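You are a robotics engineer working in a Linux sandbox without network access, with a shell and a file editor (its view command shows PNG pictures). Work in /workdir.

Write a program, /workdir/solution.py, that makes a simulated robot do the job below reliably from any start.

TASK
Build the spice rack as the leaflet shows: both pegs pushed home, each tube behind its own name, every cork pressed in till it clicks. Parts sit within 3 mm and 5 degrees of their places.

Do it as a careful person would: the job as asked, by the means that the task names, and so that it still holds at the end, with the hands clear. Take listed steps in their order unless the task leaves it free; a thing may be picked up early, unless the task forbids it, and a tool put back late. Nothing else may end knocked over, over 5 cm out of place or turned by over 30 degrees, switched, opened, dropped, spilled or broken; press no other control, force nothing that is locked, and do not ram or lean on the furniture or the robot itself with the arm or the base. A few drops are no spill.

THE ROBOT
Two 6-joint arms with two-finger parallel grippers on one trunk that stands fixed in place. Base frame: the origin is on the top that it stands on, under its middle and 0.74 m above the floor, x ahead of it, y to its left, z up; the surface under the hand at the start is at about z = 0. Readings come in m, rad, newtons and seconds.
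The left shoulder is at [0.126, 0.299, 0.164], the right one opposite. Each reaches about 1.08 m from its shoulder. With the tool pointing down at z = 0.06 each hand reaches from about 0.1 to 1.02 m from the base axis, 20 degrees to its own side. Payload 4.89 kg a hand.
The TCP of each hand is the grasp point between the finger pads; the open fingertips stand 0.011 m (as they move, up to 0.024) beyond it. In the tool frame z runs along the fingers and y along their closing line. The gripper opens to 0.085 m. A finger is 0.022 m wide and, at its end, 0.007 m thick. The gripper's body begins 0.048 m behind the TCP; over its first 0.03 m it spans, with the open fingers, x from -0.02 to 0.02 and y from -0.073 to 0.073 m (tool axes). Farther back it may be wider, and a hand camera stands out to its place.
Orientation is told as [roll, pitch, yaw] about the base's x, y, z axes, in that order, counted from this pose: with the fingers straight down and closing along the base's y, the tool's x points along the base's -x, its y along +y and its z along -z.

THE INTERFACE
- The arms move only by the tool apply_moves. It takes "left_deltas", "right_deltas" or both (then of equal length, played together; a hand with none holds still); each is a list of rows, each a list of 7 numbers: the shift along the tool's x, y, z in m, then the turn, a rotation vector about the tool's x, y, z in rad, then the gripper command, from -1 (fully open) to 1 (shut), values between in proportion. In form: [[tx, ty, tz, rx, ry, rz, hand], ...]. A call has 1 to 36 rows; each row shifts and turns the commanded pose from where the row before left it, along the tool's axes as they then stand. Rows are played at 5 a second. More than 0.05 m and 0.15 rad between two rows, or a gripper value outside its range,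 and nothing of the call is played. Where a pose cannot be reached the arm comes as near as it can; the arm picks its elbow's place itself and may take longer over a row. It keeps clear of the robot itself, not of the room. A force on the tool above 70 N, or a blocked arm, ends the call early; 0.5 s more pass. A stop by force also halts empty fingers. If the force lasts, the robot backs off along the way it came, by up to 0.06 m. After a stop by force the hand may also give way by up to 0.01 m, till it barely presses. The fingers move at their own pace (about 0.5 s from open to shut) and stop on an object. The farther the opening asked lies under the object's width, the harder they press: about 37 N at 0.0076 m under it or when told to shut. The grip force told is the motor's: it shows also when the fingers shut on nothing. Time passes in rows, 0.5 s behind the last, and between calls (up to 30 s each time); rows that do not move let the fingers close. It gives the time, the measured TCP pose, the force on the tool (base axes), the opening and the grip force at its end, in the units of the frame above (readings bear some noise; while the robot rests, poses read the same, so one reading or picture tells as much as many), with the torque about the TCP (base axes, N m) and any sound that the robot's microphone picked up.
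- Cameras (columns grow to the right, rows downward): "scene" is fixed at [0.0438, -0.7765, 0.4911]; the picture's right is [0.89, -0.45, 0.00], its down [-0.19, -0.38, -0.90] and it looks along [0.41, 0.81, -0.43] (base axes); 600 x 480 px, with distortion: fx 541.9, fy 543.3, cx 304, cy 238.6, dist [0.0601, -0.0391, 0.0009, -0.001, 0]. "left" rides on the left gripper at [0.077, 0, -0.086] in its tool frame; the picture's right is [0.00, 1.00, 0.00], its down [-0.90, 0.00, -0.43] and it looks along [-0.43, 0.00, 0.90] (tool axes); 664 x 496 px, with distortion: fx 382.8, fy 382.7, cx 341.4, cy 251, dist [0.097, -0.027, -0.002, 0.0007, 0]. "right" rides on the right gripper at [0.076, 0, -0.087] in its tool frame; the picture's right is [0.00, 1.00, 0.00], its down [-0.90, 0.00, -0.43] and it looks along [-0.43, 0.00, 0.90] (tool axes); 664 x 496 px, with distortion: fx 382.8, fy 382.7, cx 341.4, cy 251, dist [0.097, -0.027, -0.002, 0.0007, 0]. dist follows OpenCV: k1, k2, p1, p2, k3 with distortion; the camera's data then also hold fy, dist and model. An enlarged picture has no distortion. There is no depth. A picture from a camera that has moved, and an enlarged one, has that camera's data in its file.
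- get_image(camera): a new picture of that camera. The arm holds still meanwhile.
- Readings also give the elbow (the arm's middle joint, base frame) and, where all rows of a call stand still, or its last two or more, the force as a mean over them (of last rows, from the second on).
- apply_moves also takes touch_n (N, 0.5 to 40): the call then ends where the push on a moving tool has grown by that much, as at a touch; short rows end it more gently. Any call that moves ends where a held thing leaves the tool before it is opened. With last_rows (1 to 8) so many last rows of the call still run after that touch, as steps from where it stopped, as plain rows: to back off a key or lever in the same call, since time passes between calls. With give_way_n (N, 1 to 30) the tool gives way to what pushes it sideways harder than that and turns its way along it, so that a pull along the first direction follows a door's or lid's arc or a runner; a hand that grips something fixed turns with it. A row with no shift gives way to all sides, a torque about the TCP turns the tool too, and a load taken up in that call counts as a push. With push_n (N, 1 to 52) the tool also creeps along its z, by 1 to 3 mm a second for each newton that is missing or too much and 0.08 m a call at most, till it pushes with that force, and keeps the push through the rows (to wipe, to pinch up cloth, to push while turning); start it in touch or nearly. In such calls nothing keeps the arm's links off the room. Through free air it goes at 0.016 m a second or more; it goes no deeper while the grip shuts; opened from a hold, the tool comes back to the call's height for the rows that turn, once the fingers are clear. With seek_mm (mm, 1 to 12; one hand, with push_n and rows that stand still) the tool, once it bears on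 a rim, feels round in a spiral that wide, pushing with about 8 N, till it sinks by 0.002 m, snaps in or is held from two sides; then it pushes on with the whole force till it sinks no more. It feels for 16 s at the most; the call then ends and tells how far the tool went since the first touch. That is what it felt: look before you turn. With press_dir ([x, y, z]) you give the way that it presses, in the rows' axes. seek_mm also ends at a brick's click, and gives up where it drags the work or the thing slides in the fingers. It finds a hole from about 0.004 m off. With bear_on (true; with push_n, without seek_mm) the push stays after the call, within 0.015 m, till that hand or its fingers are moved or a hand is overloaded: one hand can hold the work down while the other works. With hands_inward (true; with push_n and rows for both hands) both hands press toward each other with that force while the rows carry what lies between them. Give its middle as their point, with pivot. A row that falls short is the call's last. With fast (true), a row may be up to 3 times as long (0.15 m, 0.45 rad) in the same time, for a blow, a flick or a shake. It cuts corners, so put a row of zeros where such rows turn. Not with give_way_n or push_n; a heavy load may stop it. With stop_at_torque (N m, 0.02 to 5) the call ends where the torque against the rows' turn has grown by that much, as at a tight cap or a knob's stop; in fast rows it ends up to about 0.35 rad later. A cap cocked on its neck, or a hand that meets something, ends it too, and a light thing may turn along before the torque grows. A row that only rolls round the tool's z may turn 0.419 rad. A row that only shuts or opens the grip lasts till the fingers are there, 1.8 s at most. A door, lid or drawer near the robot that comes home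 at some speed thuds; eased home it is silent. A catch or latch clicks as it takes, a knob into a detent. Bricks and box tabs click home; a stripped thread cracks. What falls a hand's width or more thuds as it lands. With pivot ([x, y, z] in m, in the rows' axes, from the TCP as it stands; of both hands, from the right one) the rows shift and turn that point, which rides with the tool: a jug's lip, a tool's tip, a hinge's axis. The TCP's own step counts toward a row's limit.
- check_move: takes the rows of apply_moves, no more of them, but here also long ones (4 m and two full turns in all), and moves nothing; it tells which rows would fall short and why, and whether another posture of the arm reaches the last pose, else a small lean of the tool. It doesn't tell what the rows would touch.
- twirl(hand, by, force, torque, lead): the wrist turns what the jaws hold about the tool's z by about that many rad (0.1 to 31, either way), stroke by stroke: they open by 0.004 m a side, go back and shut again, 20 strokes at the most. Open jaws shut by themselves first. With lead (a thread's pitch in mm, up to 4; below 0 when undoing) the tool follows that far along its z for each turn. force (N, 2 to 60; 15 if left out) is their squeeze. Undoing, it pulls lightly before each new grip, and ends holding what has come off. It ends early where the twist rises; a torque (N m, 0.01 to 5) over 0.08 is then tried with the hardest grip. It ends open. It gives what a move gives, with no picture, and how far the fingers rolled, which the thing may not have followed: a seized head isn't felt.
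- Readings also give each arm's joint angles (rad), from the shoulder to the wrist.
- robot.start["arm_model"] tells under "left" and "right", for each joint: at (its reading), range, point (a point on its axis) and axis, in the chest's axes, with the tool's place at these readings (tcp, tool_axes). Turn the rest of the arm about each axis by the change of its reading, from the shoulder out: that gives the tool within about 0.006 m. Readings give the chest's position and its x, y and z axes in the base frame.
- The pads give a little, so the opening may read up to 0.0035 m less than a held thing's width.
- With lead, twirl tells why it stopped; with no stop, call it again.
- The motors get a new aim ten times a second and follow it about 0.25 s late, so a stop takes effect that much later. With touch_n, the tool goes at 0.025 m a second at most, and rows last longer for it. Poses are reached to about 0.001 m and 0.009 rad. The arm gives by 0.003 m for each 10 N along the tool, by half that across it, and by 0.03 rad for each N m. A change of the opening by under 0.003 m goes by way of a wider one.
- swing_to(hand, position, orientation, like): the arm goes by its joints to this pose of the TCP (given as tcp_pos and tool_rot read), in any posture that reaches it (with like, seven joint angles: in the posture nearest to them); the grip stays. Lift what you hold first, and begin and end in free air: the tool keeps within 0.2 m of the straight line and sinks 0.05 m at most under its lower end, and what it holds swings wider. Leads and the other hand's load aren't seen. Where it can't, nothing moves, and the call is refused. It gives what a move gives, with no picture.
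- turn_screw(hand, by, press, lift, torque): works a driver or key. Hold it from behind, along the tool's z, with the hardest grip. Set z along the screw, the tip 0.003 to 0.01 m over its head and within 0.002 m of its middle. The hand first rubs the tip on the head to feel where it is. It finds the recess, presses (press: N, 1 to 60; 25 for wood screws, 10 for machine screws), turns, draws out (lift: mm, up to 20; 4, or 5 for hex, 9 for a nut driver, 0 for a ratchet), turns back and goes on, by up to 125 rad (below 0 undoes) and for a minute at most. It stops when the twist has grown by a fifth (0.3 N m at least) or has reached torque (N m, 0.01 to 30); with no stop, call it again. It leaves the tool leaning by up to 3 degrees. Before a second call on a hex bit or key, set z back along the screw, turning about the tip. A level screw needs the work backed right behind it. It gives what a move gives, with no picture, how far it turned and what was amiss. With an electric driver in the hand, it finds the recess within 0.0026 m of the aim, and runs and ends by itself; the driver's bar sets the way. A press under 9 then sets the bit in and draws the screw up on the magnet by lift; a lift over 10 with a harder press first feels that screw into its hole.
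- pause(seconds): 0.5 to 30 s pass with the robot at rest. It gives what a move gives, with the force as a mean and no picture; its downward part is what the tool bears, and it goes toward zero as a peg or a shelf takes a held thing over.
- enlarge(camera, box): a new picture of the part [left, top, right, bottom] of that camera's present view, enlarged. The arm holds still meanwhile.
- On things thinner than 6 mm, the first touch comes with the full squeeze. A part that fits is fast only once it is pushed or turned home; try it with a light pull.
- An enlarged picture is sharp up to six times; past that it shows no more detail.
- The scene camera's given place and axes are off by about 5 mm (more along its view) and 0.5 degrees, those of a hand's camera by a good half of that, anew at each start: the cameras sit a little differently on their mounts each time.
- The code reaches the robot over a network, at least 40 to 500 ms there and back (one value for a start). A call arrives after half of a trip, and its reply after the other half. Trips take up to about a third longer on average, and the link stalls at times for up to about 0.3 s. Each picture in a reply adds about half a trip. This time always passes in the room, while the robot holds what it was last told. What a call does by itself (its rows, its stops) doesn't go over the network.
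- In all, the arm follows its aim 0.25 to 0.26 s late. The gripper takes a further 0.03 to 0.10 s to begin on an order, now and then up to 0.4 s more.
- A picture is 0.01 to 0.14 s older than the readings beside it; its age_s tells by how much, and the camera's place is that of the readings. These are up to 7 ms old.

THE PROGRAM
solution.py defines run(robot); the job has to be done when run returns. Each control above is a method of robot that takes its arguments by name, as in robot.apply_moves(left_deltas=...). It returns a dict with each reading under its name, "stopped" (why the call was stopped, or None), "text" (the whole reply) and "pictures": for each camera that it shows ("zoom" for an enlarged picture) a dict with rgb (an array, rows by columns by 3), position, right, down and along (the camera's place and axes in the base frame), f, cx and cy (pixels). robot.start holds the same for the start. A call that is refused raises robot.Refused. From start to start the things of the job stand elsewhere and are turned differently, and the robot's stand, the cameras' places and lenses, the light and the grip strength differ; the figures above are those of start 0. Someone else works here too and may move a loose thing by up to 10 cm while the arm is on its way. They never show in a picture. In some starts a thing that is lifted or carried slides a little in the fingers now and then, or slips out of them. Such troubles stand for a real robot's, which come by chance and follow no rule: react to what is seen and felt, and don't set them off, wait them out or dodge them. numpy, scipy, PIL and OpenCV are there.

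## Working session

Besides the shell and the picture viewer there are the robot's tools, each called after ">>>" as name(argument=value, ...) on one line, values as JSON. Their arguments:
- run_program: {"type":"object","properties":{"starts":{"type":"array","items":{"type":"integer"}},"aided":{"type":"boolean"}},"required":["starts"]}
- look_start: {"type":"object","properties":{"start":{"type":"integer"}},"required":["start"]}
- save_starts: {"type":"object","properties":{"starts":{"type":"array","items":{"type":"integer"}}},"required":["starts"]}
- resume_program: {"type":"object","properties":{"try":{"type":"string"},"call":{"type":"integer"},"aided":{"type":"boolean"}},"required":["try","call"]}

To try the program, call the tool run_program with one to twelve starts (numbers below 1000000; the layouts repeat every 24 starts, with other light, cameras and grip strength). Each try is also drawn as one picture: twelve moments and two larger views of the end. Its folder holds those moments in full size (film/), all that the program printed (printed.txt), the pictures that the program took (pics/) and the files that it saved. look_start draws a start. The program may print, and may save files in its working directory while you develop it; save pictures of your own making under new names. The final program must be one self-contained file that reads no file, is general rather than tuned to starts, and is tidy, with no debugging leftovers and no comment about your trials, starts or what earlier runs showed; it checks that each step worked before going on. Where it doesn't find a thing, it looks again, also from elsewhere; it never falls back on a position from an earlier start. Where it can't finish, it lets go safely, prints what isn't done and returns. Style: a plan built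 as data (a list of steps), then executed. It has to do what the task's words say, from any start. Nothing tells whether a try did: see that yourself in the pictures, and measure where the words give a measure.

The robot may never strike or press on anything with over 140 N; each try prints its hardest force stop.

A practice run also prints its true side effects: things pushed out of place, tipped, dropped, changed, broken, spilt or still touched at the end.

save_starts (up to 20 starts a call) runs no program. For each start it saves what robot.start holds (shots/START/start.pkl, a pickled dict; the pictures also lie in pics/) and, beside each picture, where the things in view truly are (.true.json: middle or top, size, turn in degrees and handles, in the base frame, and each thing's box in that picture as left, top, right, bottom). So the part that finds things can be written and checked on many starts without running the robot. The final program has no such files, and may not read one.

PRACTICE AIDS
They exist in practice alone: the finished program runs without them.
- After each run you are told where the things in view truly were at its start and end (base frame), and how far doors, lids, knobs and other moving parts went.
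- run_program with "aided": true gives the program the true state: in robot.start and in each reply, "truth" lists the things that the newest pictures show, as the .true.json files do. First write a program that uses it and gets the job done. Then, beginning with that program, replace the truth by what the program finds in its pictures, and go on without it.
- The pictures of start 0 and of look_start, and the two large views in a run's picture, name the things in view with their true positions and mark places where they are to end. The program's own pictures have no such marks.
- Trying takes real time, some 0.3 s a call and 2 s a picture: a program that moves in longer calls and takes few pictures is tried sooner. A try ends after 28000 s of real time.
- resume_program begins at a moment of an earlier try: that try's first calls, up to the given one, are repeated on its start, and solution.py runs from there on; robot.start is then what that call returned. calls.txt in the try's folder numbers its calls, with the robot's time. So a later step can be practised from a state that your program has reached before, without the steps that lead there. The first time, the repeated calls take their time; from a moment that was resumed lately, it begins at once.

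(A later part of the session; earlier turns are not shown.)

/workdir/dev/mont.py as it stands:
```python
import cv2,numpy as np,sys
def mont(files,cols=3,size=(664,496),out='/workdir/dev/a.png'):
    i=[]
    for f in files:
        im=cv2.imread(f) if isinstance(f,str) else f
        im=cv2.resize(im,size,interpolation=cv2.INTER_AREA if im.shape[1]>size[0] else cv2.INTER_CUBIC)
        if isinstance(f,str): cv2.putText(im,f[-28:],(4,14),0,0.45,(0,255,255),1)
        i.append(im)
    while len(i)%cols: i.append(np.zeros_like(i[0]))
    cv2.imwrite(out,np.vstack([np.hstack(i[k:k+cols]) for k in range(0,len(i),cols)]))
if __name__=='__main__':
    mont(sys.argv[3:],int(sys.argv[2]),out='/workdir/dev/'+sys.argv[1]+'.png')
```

```bash
cd /workdir && cat src/f_cell.py
```

```text
# ---------------------------------------------------------------- carrying the plan out

STOCK = {"leaflet": 1, "rail": 1, "block": 1, "holder": 1, "tube": 7, "upright": 2, "peg": 2, "cork": 7}
SURVEY = {  # where each camera stands, half a metre up, and the point of the table that it looks at
    "left": [((0.47, 0.36), (0.52, 0.42)), ((0.28, 0.28), (0.3, 0.36)),
             ((0.48, 0.08), (0.54, 0.06)), ((0.22, 0.05), (0.2, 0.0))],
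    "right": [((0.24, -0.16), (0.22, -0.32)), ((0.49, -0.22), (0.54, -0.38)),
              ((0.47, -0.08), (0.48, -0.14)), ((0.3, -0.02), (0.3, 0.02))],
}
ATTEMPTS = 7


def well_seen(thing, views, around):
    return sum(len(visible_edges(thing, view, around)[0]) for view in views) > 0.4 * len(fixed_edges(thing.kind))


def leaning(distance, angle):
    """The freedom of a part that stands in a socket."""
    return np.diag([0, 0, 0, angle, angle, 0])[3:5].tolist() + np.diag([distance] * 2 + [0] * 4)[:2].tolist()


def held_freedom(tool, T):
    """How a thing at pose T may be off in the fingers of the tool, if it has not slid."""
    x, y, z = tool[:3, :3].T
    lever = T[:3, 3] - place(tool, (0, 0, 0.015))
    shifts = [np.r_[shift, 0, 0, 0] for shift in (0.003 * x, 0.0025 * y)]
    return np.array(shifts + [np.r_[np.cross(axis, lever), axis] for axis in (0.01 * x, 0.015 * y, 0.01 * z)])


class Cell:
    """The robot at its table."""

    def __init__(self, robot):
        self.robot, self.reply = robot, robot.start
        self.table, self.dice = Table(), np.random.default_rng(0)
        self.arms = [Arm(self, hand) for hand in HANDS]
        self.busy = self.arms[0]  # the arm that works on the present step
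        self.colours = None  # of the plinth's patches, in the order of its pockets
        self.clicked = False

    def call(self, control, **arguments):
        reply = getattr(self.robot, control)(**arguments)
        self.clicked |= "snap" in reply["text"]
        if control == "apply_moves":
            self.reply = reply
        return reply

    # ---- finding things

    def survey(self, again=0):
        """Views of the whole table; each further survey takes them from other sides."""
        views = []
        for arm in self.arms[::-1]:
            for eye, target in SURVEY[arm.hand]:
                shift = self.dice.uniform(-0.06, 0.06, 3) * (again > 0)
                with suppress(Trouble):
                    views.append(arm.look_from(np.r_[eye, 0.5] + shift, np.r_[target, 0], 0.9 * np.sin(2 * again)))
        return views

    def circle_over(self, arm, point, height, yaws):
        views = []
        for yaw in yaws:
            out = np.array([np.cos(yaw), np.sin(yaw), 0])
            centre = np.array([*point[:2], 0])
            with suppress(Trouble):
                views.append(arm.look_from(centre - 0.06 * out + height * UP, centre + 0.03 * out, yaw))
        return views

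    def set_up(self):
        """Finds the plinth, calibrates both cameras on it, and then finds all else."""
        table = self.table
        for arm in self.arms:
            arm.glide(raised(arm.T, 0.42 - arm.T[2, 3]))
        for again in range(3):
            views = self.survey(again)
            own = {arm: [view for view in views if view.arm is arm] for arm in self.arms}
            found = [(support(plinth, own[arm], []), plinth) for arm in self.arms
                     for plinth in search("plinth", 1, own[arm], [], table.low, table.high)]
            if not found:
                continue
            plinth = max(found, key=lambda pair: pair[0])[1]
            for arm, side in zip(self.arms, (0.6, -0.6)):
                own[arm] += self.circle_over(arm, plinth.middle, 0.33, side + np.array([-1.9, -0.6, 0.6, 1.9]))
            if all(calibrate(arm, plinth, [v for v in own[arm] if well_seen(plinth, [v], [])]) for arm in self.arms):
                break
        else:
            raise Trouble("the plinth was not found")
        views = sum(own.values(), [])
        plinth.name, plinth.built = "plinth", True
        table.things = [plinth] + search("leaflet", 1, views, [plinth], table.low, table.high)
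        table.high = np.array([border(views, table.things, 0, 0.66, 0.9) or table.high[0],
                               border(views, table.things, 1, 0.52, 0.9) or table.high[1]])
        table.low[1] = border(views, table.things, 1, -0.44, -0.8) or table.low[1]
        self.colours = patch_colours(plinth, views, table.things)
        self.take_stock(views)

    def take_stock(self, views):
        """Drops from the model what the views show to be gone, and seeks all that is missing."""
        table = self.table
        for thing in [t for t in table.things if not t.built and well_seen(t, views, table.things)]:
            if fit(thing, views, lying_freedom(thing, 0.004), table.things) < FOUND:
                table.forget(thing)
        if well_seen(table.anchor, views, table.things) and not self.follow_rack(views):
            for plinth in search("plinth", 1, views, [t for t in table.things if not t.built], table.low, table.high):
                table.move_rack(table.named("plinth"), plinth.T)
        for kind, count in STOCK.items():
            missing = count - len(table.all(kind))
            if missing and kind == "tube":
                self.find_tubes(views)
            elif missing:
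                table.things += search(kind, missing, views, table.things, table.low, table.high)
        table.last_seen = None

    def find_tubes(self, views):
        """Adds the missing tubes, each named after the patch on the plinth that has its colour."""
        table = self.table
        wanted = [n for n in range(7) if table.named(f"tube {n + 1}") is None]
        tubes = [tube for holder in table.all("holder") for tube in tubes_in(holder, views, table.things)]
        if len(tubes) < len(wanted):
            tubes += search("tube", len(wanted) - len(tubes), views, table.things + tubes, table.low, table.high)
        if not tubes:
            return
        colours = [tube_colour(tube, views, table.things + tubes) for tube in tubes]
        unlike = cdist(colours, self.colours[wanted], "sqeuclidean")
        for i, j in zip(*linear_sum_assignment(unlike)):
            if unlike[i, j] < 0.5:
                tubes[i].name = f"tube {wanted[j] + 1}"
                table.things.append(tubes[i])

    def follow_rack(self, views):
        """Measures where the rack stands now; tells whether it was found."""
        anchor = self.table.anchor
        before = anchor.T
        found = fit(anchor, views, sliding(0.006, 0.025), self.table.things) > FOUND
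        now, anchor.T = anchor.T, before
        if found:
            self.table.move_rack(anchor, now)
        return found

    def stands_out(self, step, views):
        """How far the step's part is seen to stand out of its seat, or None if it is not in it."""
        self.follow_rack(views)
        seat, others = seat_of(step, self.table), [t for t in self.table.things if t.name != step.name]
        freedom = np.array([np.r_[0.004 * seat.out, 0, 0, 0], *leaning(0.001, 0.02)])
        guesses = [Thing(step.kind, shifted(seat.T, out * MM * seat.out))
                   for out in range(0, HANDLING[step.kind].caught + 4, 7)]
        scores = [fit(guess, views, freedom, others) for guess in guesses]
        return difference(guesses[np.argmax(scores)].T, seat.T)[:3] @ seat.out if max(scores) > FOUND else None

    def seek(self, step):
        """Looks again, first near by and then all over, till a part for the step is known."""
        table = self.table
        for again in range(4):
            if table.last_seen is not None:
                views = self.circle_over(self.arms[int(table.last_seen[1] > 0)], table.last_seen, 0.45, (-1.2, 0, 1.2))
            elif table.parts_for(step):
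                return
            else:
                views = self.survey(again + 1)
            self.take_stock(views)
            if not table.parts_for(step) and self.stands_out(step, views) is not None:
                table.things.append(Thing(step.kind, seat_of(step, table).T, step.name, built=True))
        if not table.parts_for(step):
            raise LookupError(f"no part for {step.name} was found")

    # ---- taking and putting

    def reach_for(self, step):
        """Brings a hand before a part; returns the grasp, and where it has to be set down first, if at all."""
        for _ in range(12):
            parts, seat = self.table.parts_for(step), seat_of(step, self.table)
            grasp, spot = best_grasp(self.arms, parts, seat), None
            if grasp is None:
                grasp, spot = halfway(self.arms, self.table, parts, seat)
            arm, tool = grasp.arm, grasp.thing.T @ inv(grasp.hold)
            grasp.thing.failures[arm.hand] += 0.7
            arm.other.park()
            self.busy, arm.gap = arm, grasp.opening
            with suppress(NoWay):
                arm.travel(backed(tool, STAND_OFF), then=taking(tool))
                return grasp, spot
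        raise Trouble(f"no {step.kind} can be reached")

    def pick(self, grasp):
        arm, thing, table = grasp.arm, grasp.thing, self.table
        for _ in range(3):
            before = thing.T
            if fit(thing, [arm.look()], lying_freedom(thing, 0.008), table.things) < FOUND:
                table.forget(thing)
                raise Trouble(f"the {thing.kind} is not where it was")
            tool = thing.T @ inv(grasp.hold)
            if norm(difference(thing.T, before) * [1, 1, 1, 0.05, 0.05, 0.05]) < 5 * MM:
                break
            arm.travel(backed(tool, STAND_OFF), then=taking(tool))
        if np.isinf(arm.crowding([[tool, backed(tool, STAND_OFF / 2)]], arm.riders(), [thing])):
            raise Trouble(f"no room to grip the {thing.kind} that way")
        arm.glide(backed(tool, STAND_OFF - 5 * MM))
        if arm.feel(tool):
            table.forget(thing)
            raise Trouble(f"the fingers met something on their way to the {thing.kind}")
        arm.grip(0)
        if abs(arm.read("finger_gap") - grasp.width) > 3.5 * MM:
            arm.grip(grasp.opening)
            table.forget(thing)
            raise Trouble(f"the fingers did not shut on the {thing.kind}")
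        off = difference(inv(arm.T) @ thing.T, grasp.hold)
        arm.load, arm.origin = thing, thing.T
        arm.hold = nudged(grasp.hold, off * [1, 0, 1, 0, 1, 0])  # the fingers centre and square what they grip
        if arm.feel(shifted(arm.T, thing.way_out), 12):
            arm.feel(tool)
            arm.let_go(grasp.opening)
            raise Trouble(f"the {thing.kind} does not come free")
        thing.way_out = 0.03 * UP

    def measure_hold(self, arm, view):
        """Measures how the load sits in the fingers, where it may have slid or swung."""
        load, tool = arm.load, arm.T
        others, T = [t for t in self.table.things if t is not load], tool @ arm.hold
        firm = held_freedom(tool, T)
        slid = np.vstack([np.r_[0.004 * UP, 0, 0, 0], firm])
        swung = slid[[4, 0, 1, 2]] * [[10], [1], [1], [1]]
        guesses, scores = [Thing(load.kind, T)], []
        scores.append(fit(guesses[0], [view], firm, others))
        for slide, (freedom, doubt) in product(np.arange(0, arm.overlap, 0.008), ((slid, 0.06), (swung, 0.14))):
            if max(scores) + doubt < 0.85:
                guesses.append(Thing(load.kind, raised(T, -slide)))
                scores.append(fit(guesses[-1], [view], freedom, others) - doubt)
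        if max(scores) < FOUND - 0.05:
            raise Trouble(f"the {load.kind} is not seen as it should be in the fingers")
        load.T = guesses[np.argmax(scores)].T
        arm.hold = inv(tool) @ load.T

    def measure_seat(self, step, view):
        table = self.table
        if not self.follow_rack([view]):
            table.last_seen = table.anchor.middle
            raise Trouble("the rack is not where it was")
        base = table.named(step.onto)
        before = base.T
        if base.kind == "plinth":
            if fit(base, [view], sliding(0.0015, 0.004), table.things) < FOUND:
                base.T = before
        elif fit(base, [view], np.array(leaning(0.001, 0.03)), table.things) < FOUND:
            base.T = before
            raise Trouble(f"{base.name} is not seen in its place")

    def lead_in(self, arm, goal, seat, force, release=0):
        """Brings the tool from above to the goal by way of the entry; returns how far it fell short."""
        start, end = shifted(goal, seat.entry), shifted(goal, (release * MM - force * GIVE) * seat.out)
        if np.isinf(arm.crowding([[start, end]], gripper_spheres(arm.read("finger_gap") + 7 * MM))):
            raise Trouble(f"no room to put the {arm.load.kind} in that way")
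        arm.glide(raised(start, max(0, arm.T[2, 3] - start[2, 3])))
        if not arm.feel(start):
            arm.aim(start)
            arm.feel(end, force, pace=2.5 * MM)
        return difference(arm.T, goal)[:3] @ seat.out

    def set_down(self, arm, T, opening):
        """Puts the load down on the table, or back into the holder, at pose T."""
        spot = resting_place(T)
        arm.travel(shifted(T @ inv(arm.hold), spot.hovers[0]))
        with suppress(Trouble):
            self.measure_hold(arm, arm.look())
        self.lead_in(arm, T @ inv(arm.hold), spot, force=4)
        arm.let_go(opening).T = T
        arm.glide(backed(arm.T, STAND_OFF))

    def put_in(self, grasp, step):
        """Brings the load into its seat and lets go; tells whether it was felt to be home."""
        arm, thing, table, handling = grasp.arm, grasp.thing, self.table, HANDLING[step.kind]
        for _ in range(3):
            seat = seat_of(step, table)
            goal = seat.T @ grasp.spin @ inv(arm.hold)
            arm.travel(shifted(goal, seat.hovers[grasp.hover]), then=[shifted(goal, seat.entry), goal])
            view = arm.look()
            self.measure_hold(arm, view)
            self.measure_seat(step, view)
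            seat, self.clicked = seat_of(step, table), False
            short = self.lead_in(arm, seat.T @ grasp.spin @ inv(arm.hold), seat, handling.force, handling.release)
            if self.clicked or short < handling.caught * MM:
                arm.let_go(grasp.opening)
                thing.T, thing.name, thing.built = seat.T, step.name, True
                arm.glide(backed(arm.T, STAND_OFF))
                return self.clicked if step.kind == "cork" else short < 1.5 * MM
            print(f"{step.name}: stopped {short / MM:.0f} mm short of its seat")
            arm.feel(shifted(arm.T, max(0, 1.1 * norm(seat.entry) - short) * seat.out), 10)
        raise Trouble("it does not go in")

    def push_home(self, step, out):
        """Pushes a part that stands out of its seat with shut fingers; tells whether it got home."""
        thing, seat, reach = self.table.named(step.name), seat_of(step, self.table), max(out, 0) + 6 * MM
        arm, tool = best_push(self.arms, thing, seat, reach)
        if arm is not self.busy:
            arm.other.park()
        self.busy, arm.gap = arm, 0
        start, force = shifted(tool, reach * seat.out), 1.5 * HANDLING[step.kind].force
        arm.travel(backed(start, STAND_OFF), then=[start, tool])
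        if not arm.feel(start):
            arm.feel(shifted(tool, -force * GIVE * seat.out), force, pace=1.5 * MM)
        short = difference(arm.T, tool)[:3] @ seat.out
        arm.glide(shifted(arm.T, 6 * MM * seat.out))
        arm.gap = 0.05
        arm.glide(backed(arm.T, STAND_OFF))
        return short < 2 * MM

    def bring(self, step):
        """Fetches a part for the step and puts it in; tells whether it was felt to be home."""
        for _ in range(3):
            grasp, spot = self.reach_for(step)
            self.pick(grasp)
            if spot is None:
                return self.put_in(grasp, step)
            self.set_down(grasp.arm, spot.T @ grasp.spin, grasp.opening)
        raise Trouble(f"the {step.kind} could not be turned the right way")

    def check(self, step):
        """Looks, from elsewhere too if need be, how far the step's part stands out of its seat."""
        thing = self.table.named(step.name)
        out = self.stands_out(step, [self.busy.look()])
        if out is None:
            out = self.stands_out(step, self.circle_over(self.busy, thing.middle, 0.36, (-1.2, 0, 1.2)))
        if out is None:
            self.table.forget(thing)
            raise Trouble("it is not in its seat")
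        return out

    def build(self, step):
        self.seek(step)
        home = not self.table.parts_for(step)[0].built and self.bring(step)
        seat = seat_of(step, self.table)
        unsure = (2.5 + 2.5 * seat.out[2]) * MM  # from above, a height is seen less exactly
        out = self.check(step)
        for pushes in range(3):
            if home and (out < unsure or pushes == 2):
                return
            if pushes < 2:
                home, out = self.push_home(step, out), self.check(step)
        thing = self.table.named(step.name)
        thing.T, thing.built, thing.way_out = shifted(thing.T, out * seat.out), False, seat.entry
        raise Trouble("it does not go home, and is taken out again")

    def make_safe(self):
        """Puts down what a hand holds, and lifts that hand clear."""
        arm = self.busy
        opening = arm.read("finger_gap") + 8 * MM
        for T in [arm.origin, *free_places(self.table, arm.load)] if arm.load else []:
            if arm.load:
                with suppress(Trouble):
                    self.set_down(arm, T, opening)
        if arm.load:
            with suppress(Trouble):
                arm.feel(raised(arm.T, -arm.T[2, 3]), 3)
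        if arm.load:
            self.table.forget(arm.let_go(opening))
        with suppress(Trouble):
            arm.glide(raised(arm.T, np.clip(0.22 - arm.T[2, 3], 0, 0.08)))

    def carry_out(self, step):
        """Tries a step anew after each trouble; tells whether it was done."""
        for _ in range(ATTEMPTS):
            try:
                self.build(step)
                return True
            except Trouble as trouble:
                print(f"{step.name}: {trouble}")
                self.make_safe()
        return False


def run(robot):
    cell, left = Cell(robot), list(PLAN)
    try:
        cell.set_up()
        for step in PLAN:
            if cell.carry_out(step):
                left.remove(step)
            elif not any(part.built for part in cell.table.parts_for(step)):
                break
    except (Trouble, LookupError, robot.Refused) as trouble:
        print("Stopped:", trouble)
        cell.make_safe()
    for arm in cell.arms:
        with suppress(Trouble):
            arm.park()
    print("Not done: " + ", ".join(step.name for step in left) if left else "The rack is built.")
```

```bash
cd /workdir && ls runs | tail -12; for r in runs/019* runs/020* runs/021* runs/022* runs/023*; do echo "--- $r"; ls $r; head -c 1500 $r/printed.txt; done; cat dev/cmcheck.py | head -40
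```

```text
016_start26
016_start34
016_start35
017_start0
018_start0
018_start1
018_start2
019_start0
020_start0
021_start0
022_start0
023_start0
--- runs/019_start0
calls.txt
film
film.png
pics
printed.txt
solution.py
Traceback (most recent call last):
  File "solution.py", line 1513, in run
    take(R, 0.2545, -0.3101, 0.0105 + 0.022, np.pi / 2, 0.045)
    ~~~~^^^^^^^^^^^^^^^^^^^^^^^^^^^^^^^^^^^^^^^^^^^^^^^^^^^^^^
  File "solution.py", line 1505, in take
    arm.travel(raised(T, 0.2)); arm.glide(raised(T, 0.04)); arm.feel(T); arm.grip(0); arm.glide(raised(T, 0.2))
                                                            ~~~~~~~~^^^
  File "solution.py", line 896, in feel
    return self.play(straight(self.T, goal, count), touch_n=force) is not None
           ~~~~~~~~~^^^^^^^^^^^^^^^^^^^^^^^^^^^^^^^^^^^^^^^^^^^^^^
  File "solution.py", line 863, in play
    raise Trouble(f"the {self.hand} arm fell short of a pose")
<run_path>.Trouble: the right arm fell short of a pose
--- runs/020_start0
calls.txt
film
film.png
pics
printed.txt
solution.py
gap 0.0259
Traceback (most recent call last):
  File "solution.py", line 1514, in run
    H, C, pt = pair(1, 0.02); L.travel(H); R.travel(C)
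                              ~~~~~~~~^^^
  File "solution.py", line 937, in travel
    stopped = self.play([T for leg in legs for T in paced(leg)], still=1)
  File "solution.py", line 863, in play
    raise Trouble(f"the {self.hand} arm fell short of a pose")
<run_path>.Trouble: the left arm fell short of a pose
--- runs/021_start0
calls.txt
cm.pkl
cork.pkl
film
film.png
pics
printed.txt
solution.py
tube.pkl
tubebot.pkl
tubetop.pkl
views.pkl
gap 0.0
gap 0.0249
t_joint angles: [1.41, -0.154, 0.0, 0.614, 0.463, 1.573, 1.408]
right_elbow: [0.0429, -0.4842, 0.585]
chest position: [0.0, 0.0, 0.1639]
chest axes: [[1.0, 0.0, 0.0], [0.0, 1.0, 0.0], [0.0, 0.0, 1.0]]
--- runs/022_start0
calls.txt
cork.pkl
film
film.png
pics
printed.txt
solution.py
gap 0.0266
['heard: thudtime_s: 47.2']
gap 0.0267
['heard: thudtime_s: 68.3']
gap 0.0268
[]
gap 0.0268
Traceback (most recent call last):
  File "solution.py", line 1520, in run
    drop(T)
    ~~~~^^^
  File "solution.py", line 1514, in drop
    L.travel(T); L.grip(0.06); r = robot.pause(seconds=2); print([l for l in (cell.reply['text'] + r['text']).split('\n') if 'heard' in l])
    ~~~~~~~~^^^
  File "solution.py", line 936, in travel
    legs = [leg for leg in self.route(goal) if norm(difference(leg[0], leg[-1])) > MM]
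                           ~~~~~~~~~~^^^^^^
  File "solution.py", line 933, in route
    raise Trouble(f"no clear way for the {self.hand} arm")
<run_path>.Trouble: no clear way for the left arm
--- runs/023_start0
calls.txt
film
film.png
pics
printed.txt
solution.py
views.pkl
gap 0.027
['heard: thudtime_s: 28.6']
gap 0.0268
['heard: thudtime_s: 49.6']
gap 0.0269
['heard: thudtime_s: 69.8']
gap 0.0
[]
gap 0.0247
['heard: thudtime_s: 108.2']
gap 0.0249
[]
exec(open('/workdir/src/a_geom.py').read())
import pickle,re,sys
o=pickle.load(open('runs/014_start0/cm.pkl','rb'))
oc,orad=arm_spheres('left',PARKED,gripper_spheres(OPEN)); other=np.c_[oc[0],orad]
def cl(T):
    q=inverse('right',T); c,r=arm_spheres('right',q,gripper_spheres(.045)); c=c[0]
    def d(S,i0=0):
        D=cdist(c[i0:],S[:,:3])-r[i0:,None]-S[:,3]; i,j=np.unravel_index(D.argmin(),D.shape); return (round(D.min()*1000),int(i+i0),int(j))
    own=np.c_[c,r][:UPPER_ARM]
    return dict(trunk=d(TRUNK),other=d(other),ofoot=d(FEET['left']),foot=d(FEET['right'],FOREARM),own=d(own,WRIST),fore=d(np.c_[c,r][FOREARM:WRIST-2],LINKS)),q[0]
bad=[];ok=[]
for a,b,t in o:
    P=[nudged(a,difference(b,a)*u) for u in np.linspace(0,1,25)]
    m=re.search(r'\(row (\d+): ([^;]*);',t)
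    if m:
        k=int(m[1])-4
        if k>=1:
            c,q=cl(P[k]); key=min(c,key=lambda k:c[k][0]); bad.append((c[key][0],key,c[key],m[2],P[k][:3,3].round(3),q.round(2)))
        P=P[:max(k,0)]
    if P:
        c=min((cl(p)[0] for p in P),key=lambda c:min(v[0] for v in c.values())); key=min(c,key=lambda k:c[k][0]); ok.append((c[key],key))
for r in sorted(bad,key=lambda r:-r[0]): print(*r[1:])
print(sorted(ok)[:30])
print('=====')
for a,b,t in o:
    P=[nudged(a,difference(b,a)*u) for u in np.linspace(0,1,25)]
    m=re.search(r'\(row (\d+): ([^;]*);',t); k=int(m[1])-4 if m else 25
    cs=[cl(p)[0] for p in P]
    tr=[c['trunk'][0] for c in cs]
    if k>=1 and (min(tr[:k+1])<3 or (m and tr[k]<30)):
        i=int(np.argmin(tr[:k+1])); c,r=arm_spheres('right',inverse('right',P[i]),gripper_spheres(.045))
        print(k,cs[i]['trunk'],c[0,cs[i]['trunk'][1]].round(3),TRUNK[cs[i]['trunk'][2]].round(3),tr[max(0,i-3):i+3], t[-100:-40] if m else '')
```

```bash
cd /workdir && cat dev/off.py dev/rec.py; cat /tmp/t6.py; grep -rhi "reach" runs/*/log.txt | sed 's/.*gap=[0-9.]*//' | sed 's/[0-9]\+/N/g' | sort | uniq -c | sort -rn | head
```

```text
import glob,pickle,time,sys,os
os.chdir('/workdir'); sys.path.insert(0,'/workdir/dev')
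for f in sorted(glob.glob('/workdir/src/[abc]*.py')): exec(compile(open(f).read(),f,'exec'))
FOUND=globals().get('FOUND',0.25)
from mont import mont
TRUTH=pickle.load(open('/workdir/dev/truth.pkl','rb'))
np.set_printoptions(precision=2,suppress=True,linewidth=170)
class A:
    def __init__(s,h): s.hand=h; s.mount=np.zeros(6)
def spheres(q,gap=.085):
    S=[TRUNK]
    for h in HANDS:
        c,r=arm_spheres(h,q[h],gripper_spheres(gap)); S+=[np.c_[c[0],r],FEET[h]]
    return np.vstack(S)
def load(f):
    o=pickle.load(open(f,'rb')); arms={h:A(h) for h in HANDS}
    return arms,[View(x['pic'],arms[x['hand']],spheres(x['q'])) for x in o]
SETS={int(f.split('start')[1].split('/')[0]):f for f in sorted(glob.glob('/workdir/runs/01[56]_start*/survey.pkl'))}
def tr(s,name): return [t for t in TRUTH[s%24] if name in t['name']]
def draw(view,things,around=(),k=1):
    im=view.rgb[:,:,::-1].astype(np.uint8).copy(); im=cv2.resize(im,None,fx=k,fy=k,interpolation=cv2.INTER_CUBIC)
    for t in things:
        for u in (visible_edges(t,view,list(around) or things)[1]+.5)*k-.5: cv2.circle(im,(int(u[0]*16),int(u[1]*16)),10,(0,255,0),-1,cv2.LINE_AA,4)
    return im
"""offline access to a run's recorded views and fits"""
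import glob,pickle,sys,os,json
os.chdir('/workdir'); sys.path.insert(0,'/workdir/dev')
for f in sorted(glob.glob('/workdir/src/[a-f]*.py')): exec(compile(open(f).read(),f,'exec'))
from mont import mont
np.set_printoptions(precision=2,suppress=True,linewidth=170)
class A_:
    def __init__(s,h): s.hand=h; s.mount=np.zeros(6)
class Run:
    def __init__(s,name):
        s.dir=sorted(glob.glob(f'/workdir/runs/{name}*'))[0]
        s.rec=pickle.load(open(s.dir+'/rec.pkl','rb'))
        s.pics=[f for f in sorted(glob.glob(s.dir+'/pics/*.png'),key=lambda f:int(os.path.basename(f).split('_')[0])) if not os.path.basename(f).startswith('000')]
        s.vrec={r[1]:r for r in s.rec if r[0]=='view'}
        s.fits=[r for r in s.rec if r[0]=='fit']; s.states=[r for r in s.rec if r[0]=='state']
        s.arms={h:A_(h) for h in HANDS}
        if s.states:
            for h in HANDS: s.arms[h].mount=s.states[-1][4][h]
        s.pics=s.pics[len(s.pics)-len(s.vrec):]
    def view(s,n):
        _,_,hand,qs,T,lens=s.vrec[n]
        S=[TRUNK]
        for h in HANDS:
            c,r=arm_spheres(h,qs[h][0],gripper_spheres(qs[h][1])); S+=[np.c_[c[0],r],FEET[h]]
        v=View(dict(lens,rgb=cv2.imread(s.pics[n])[:,:,::-1]),s.arms[hand],np.vstack(S)); v.tool=T; v.n=n; v.gap=qs[hand][1]
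        return v
    def fits_of(s,n,who=None): return [f for f in s.fits if f[5]==[n] and (who is None or f[1]==who)]
def crop(view,layers,around=(),size=(660,660),pad=25,box=None):
    """layers: [(thing,colour)]"""
    uvs=[visible_edges(t,view,list(around))[1] for t,_ in layers]
    a=np.vstack(uvs+[view.project(layers[0][0].middle)[None]]); lo,hi=np.clip(a.min(0)-pad,0,view.size),np.clip(a.max(0)+pad,0,view.size)
    if box: lo,hi=np.array(box[:2]),np.array(box[2:])
    k=min(np.array(size)/(hi-lo)); c=(lo+hi)/2; t=np.array(size)/2-k*c
    im=cv2.warpAffine(view.rgb[:,:,::-1].astype(np.uint8),np.array([[k,0,t[0]],[0,k,t[1]]]),size,flags=cv2.INTER_CUBIC)
    for uv,(_,col) in zip(uvs,layers):
        for u in uv*k+t: cv2.circle(im,(int(u[0]*16),int(u[1]*16)),22,col,-1,cv2.LINE_AA,4)
    cv2.putText(im,f'v{view.n}',(4,16),0,0.6,(0,255,255),1)
    return im
RED,GREEN=(0,0,255),(0,255,0)
def show(run,items,cols=3,size=(660,660)):
    ims=[]
    for n,who in items:
        v=run.view(n)
        fs=run.fits_of(n,who); groups={}
        for f in fs: groups.setdefault((f[1],f[2]),[]).append(f)
        for g in groups.values():
            f=list(max(g,key=lambda f:f[9])); f[3]=g[0][3]
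            ims.append(crop(v,[(Thing(f[2],f[3]),RED),(Thing(f[2],f[4]),GREEN)],[Thing(k,T) for k,T in f[8]],size))
    mont(ims,min(cols,len(ims)),size)
if __name__=='__main__':
    show(Run(sys.argv[1]),[(int(a.split(':')[0]),(a.split(':')+[None])[1]) for a in sys.argv[2:]])
exec(open('/workdir/dev/off.py').read())
for f in ('d_arm','e_plan'): exec(compile(open(f'/workdir/src/{f}.py').read(),f,'exec'))
N=['red pepper','oregano','turmeric','cajun','garlic','cayenne','curry']
class C:
    def __init__(s):
        s.table=Table(); s.arms=[Arm(s,h) for h in HANDS]; s.dice=np.random.default_rng(0); s.reply={}
        for a in s.arms: s.set(a,forward(a.hand,PARKED)[0][0]); s.reply[a.hand+'_finger_gap']=.085
    def set(s,a,T): s.reply[a.hand+'_tcp_pos']=T[:3,3]; s.reply[a.hand+'_tool_rot']=Rotation.from_matrix((T@inv(DOWN))[:3,:3]).as_euler('xyz')
    def go(s,a,T):
        try: n=len(a.route(T))
        except Trouble: n=0
        s.set(a,T); return {0:'!',3:'',4:'v'}[n]
def sim(s):
    F=pickle.load(open(f'/tmp/found{s}.pkl','rb')); c=C(); tb=c.table; tb.things=[Thing(*t) for t in F['things']]; tb.low,tb.high=F['low'],F['high']
    tb.things[0].name='plinth'; out=[]; t0=time.time()
    for t in tb.all('tube'): t.name='tube %d'%(1+N.index(min(tr(s,'tube'),key=lambda u:norm(t.T[:2,3]-u['centre'][:2]))['name'][:-5]))
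    def do(st,g,seat):
        a=g.arm; r=''
        if np.abs(a.other.q-PARKED).max()>.05: r+=c.go(a.other,forward(a.other.hand,PARKED)[0][0])
        take=g.thing.T@inv(g.hold); put=seat.T@g.spin@inv(g.hold); c.reply[a.hand+'_finger_gap']=g.opening
        r+=c.go(a,backed(take,.06)).replace('!','?'); a.load,a.hold=g.thing,g.hold; c.set(a,raised(take,.03)); r+=c.go(a,shifted(put,seat.hovers[g.hover])); a.load=None; c.set(a,backed(put,.06))
        g.thing.T=seat.T
        lean=round(np.degrees(np.arccos(min(1,-g.hold[2,2]))))
        out.append(f"{st.name[0]}{a.hand[0].upper()}{g.cost:.1f}{'/%d'%lean if lean else ''}{'n' if g.opening-g.width<.01 else ''}{'s' if st.kind=='tube' and g.spin[0,0]<.99 else ''}{r}")
    for st in PLAN:
        seat=seat_of(st,tb); L=[t for t in tb.all(st.kind) if not t.built and t.name in ('',st.name)]
        g=best_grasp(c.arms,L,seat)
        if not g:
            try: g,rp=halfway(c.arms,tb,L,seat); out.append('(stage'); do(st,g,rp); out.append(f'{rp.T[:3,3]})'); g=best_grasp(c.arms,L,seat)
            except Trouble: out.append(f'{st.name}:NONE'); L[0].T=seat.T; L[0].built=True; L[0].name=st.name; continue
        do(st,g,seat); g.thing.built=True; g.thing.name=st.name
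    print(s,'%.0fs'%(time.time()-t0),*out,flush=True)
for s in sys.argv[1:]: sim(int(s))
     32  left hand out of reach, approached as far as the arm can: row N (row N: the arm would meet the robot's body; s
```

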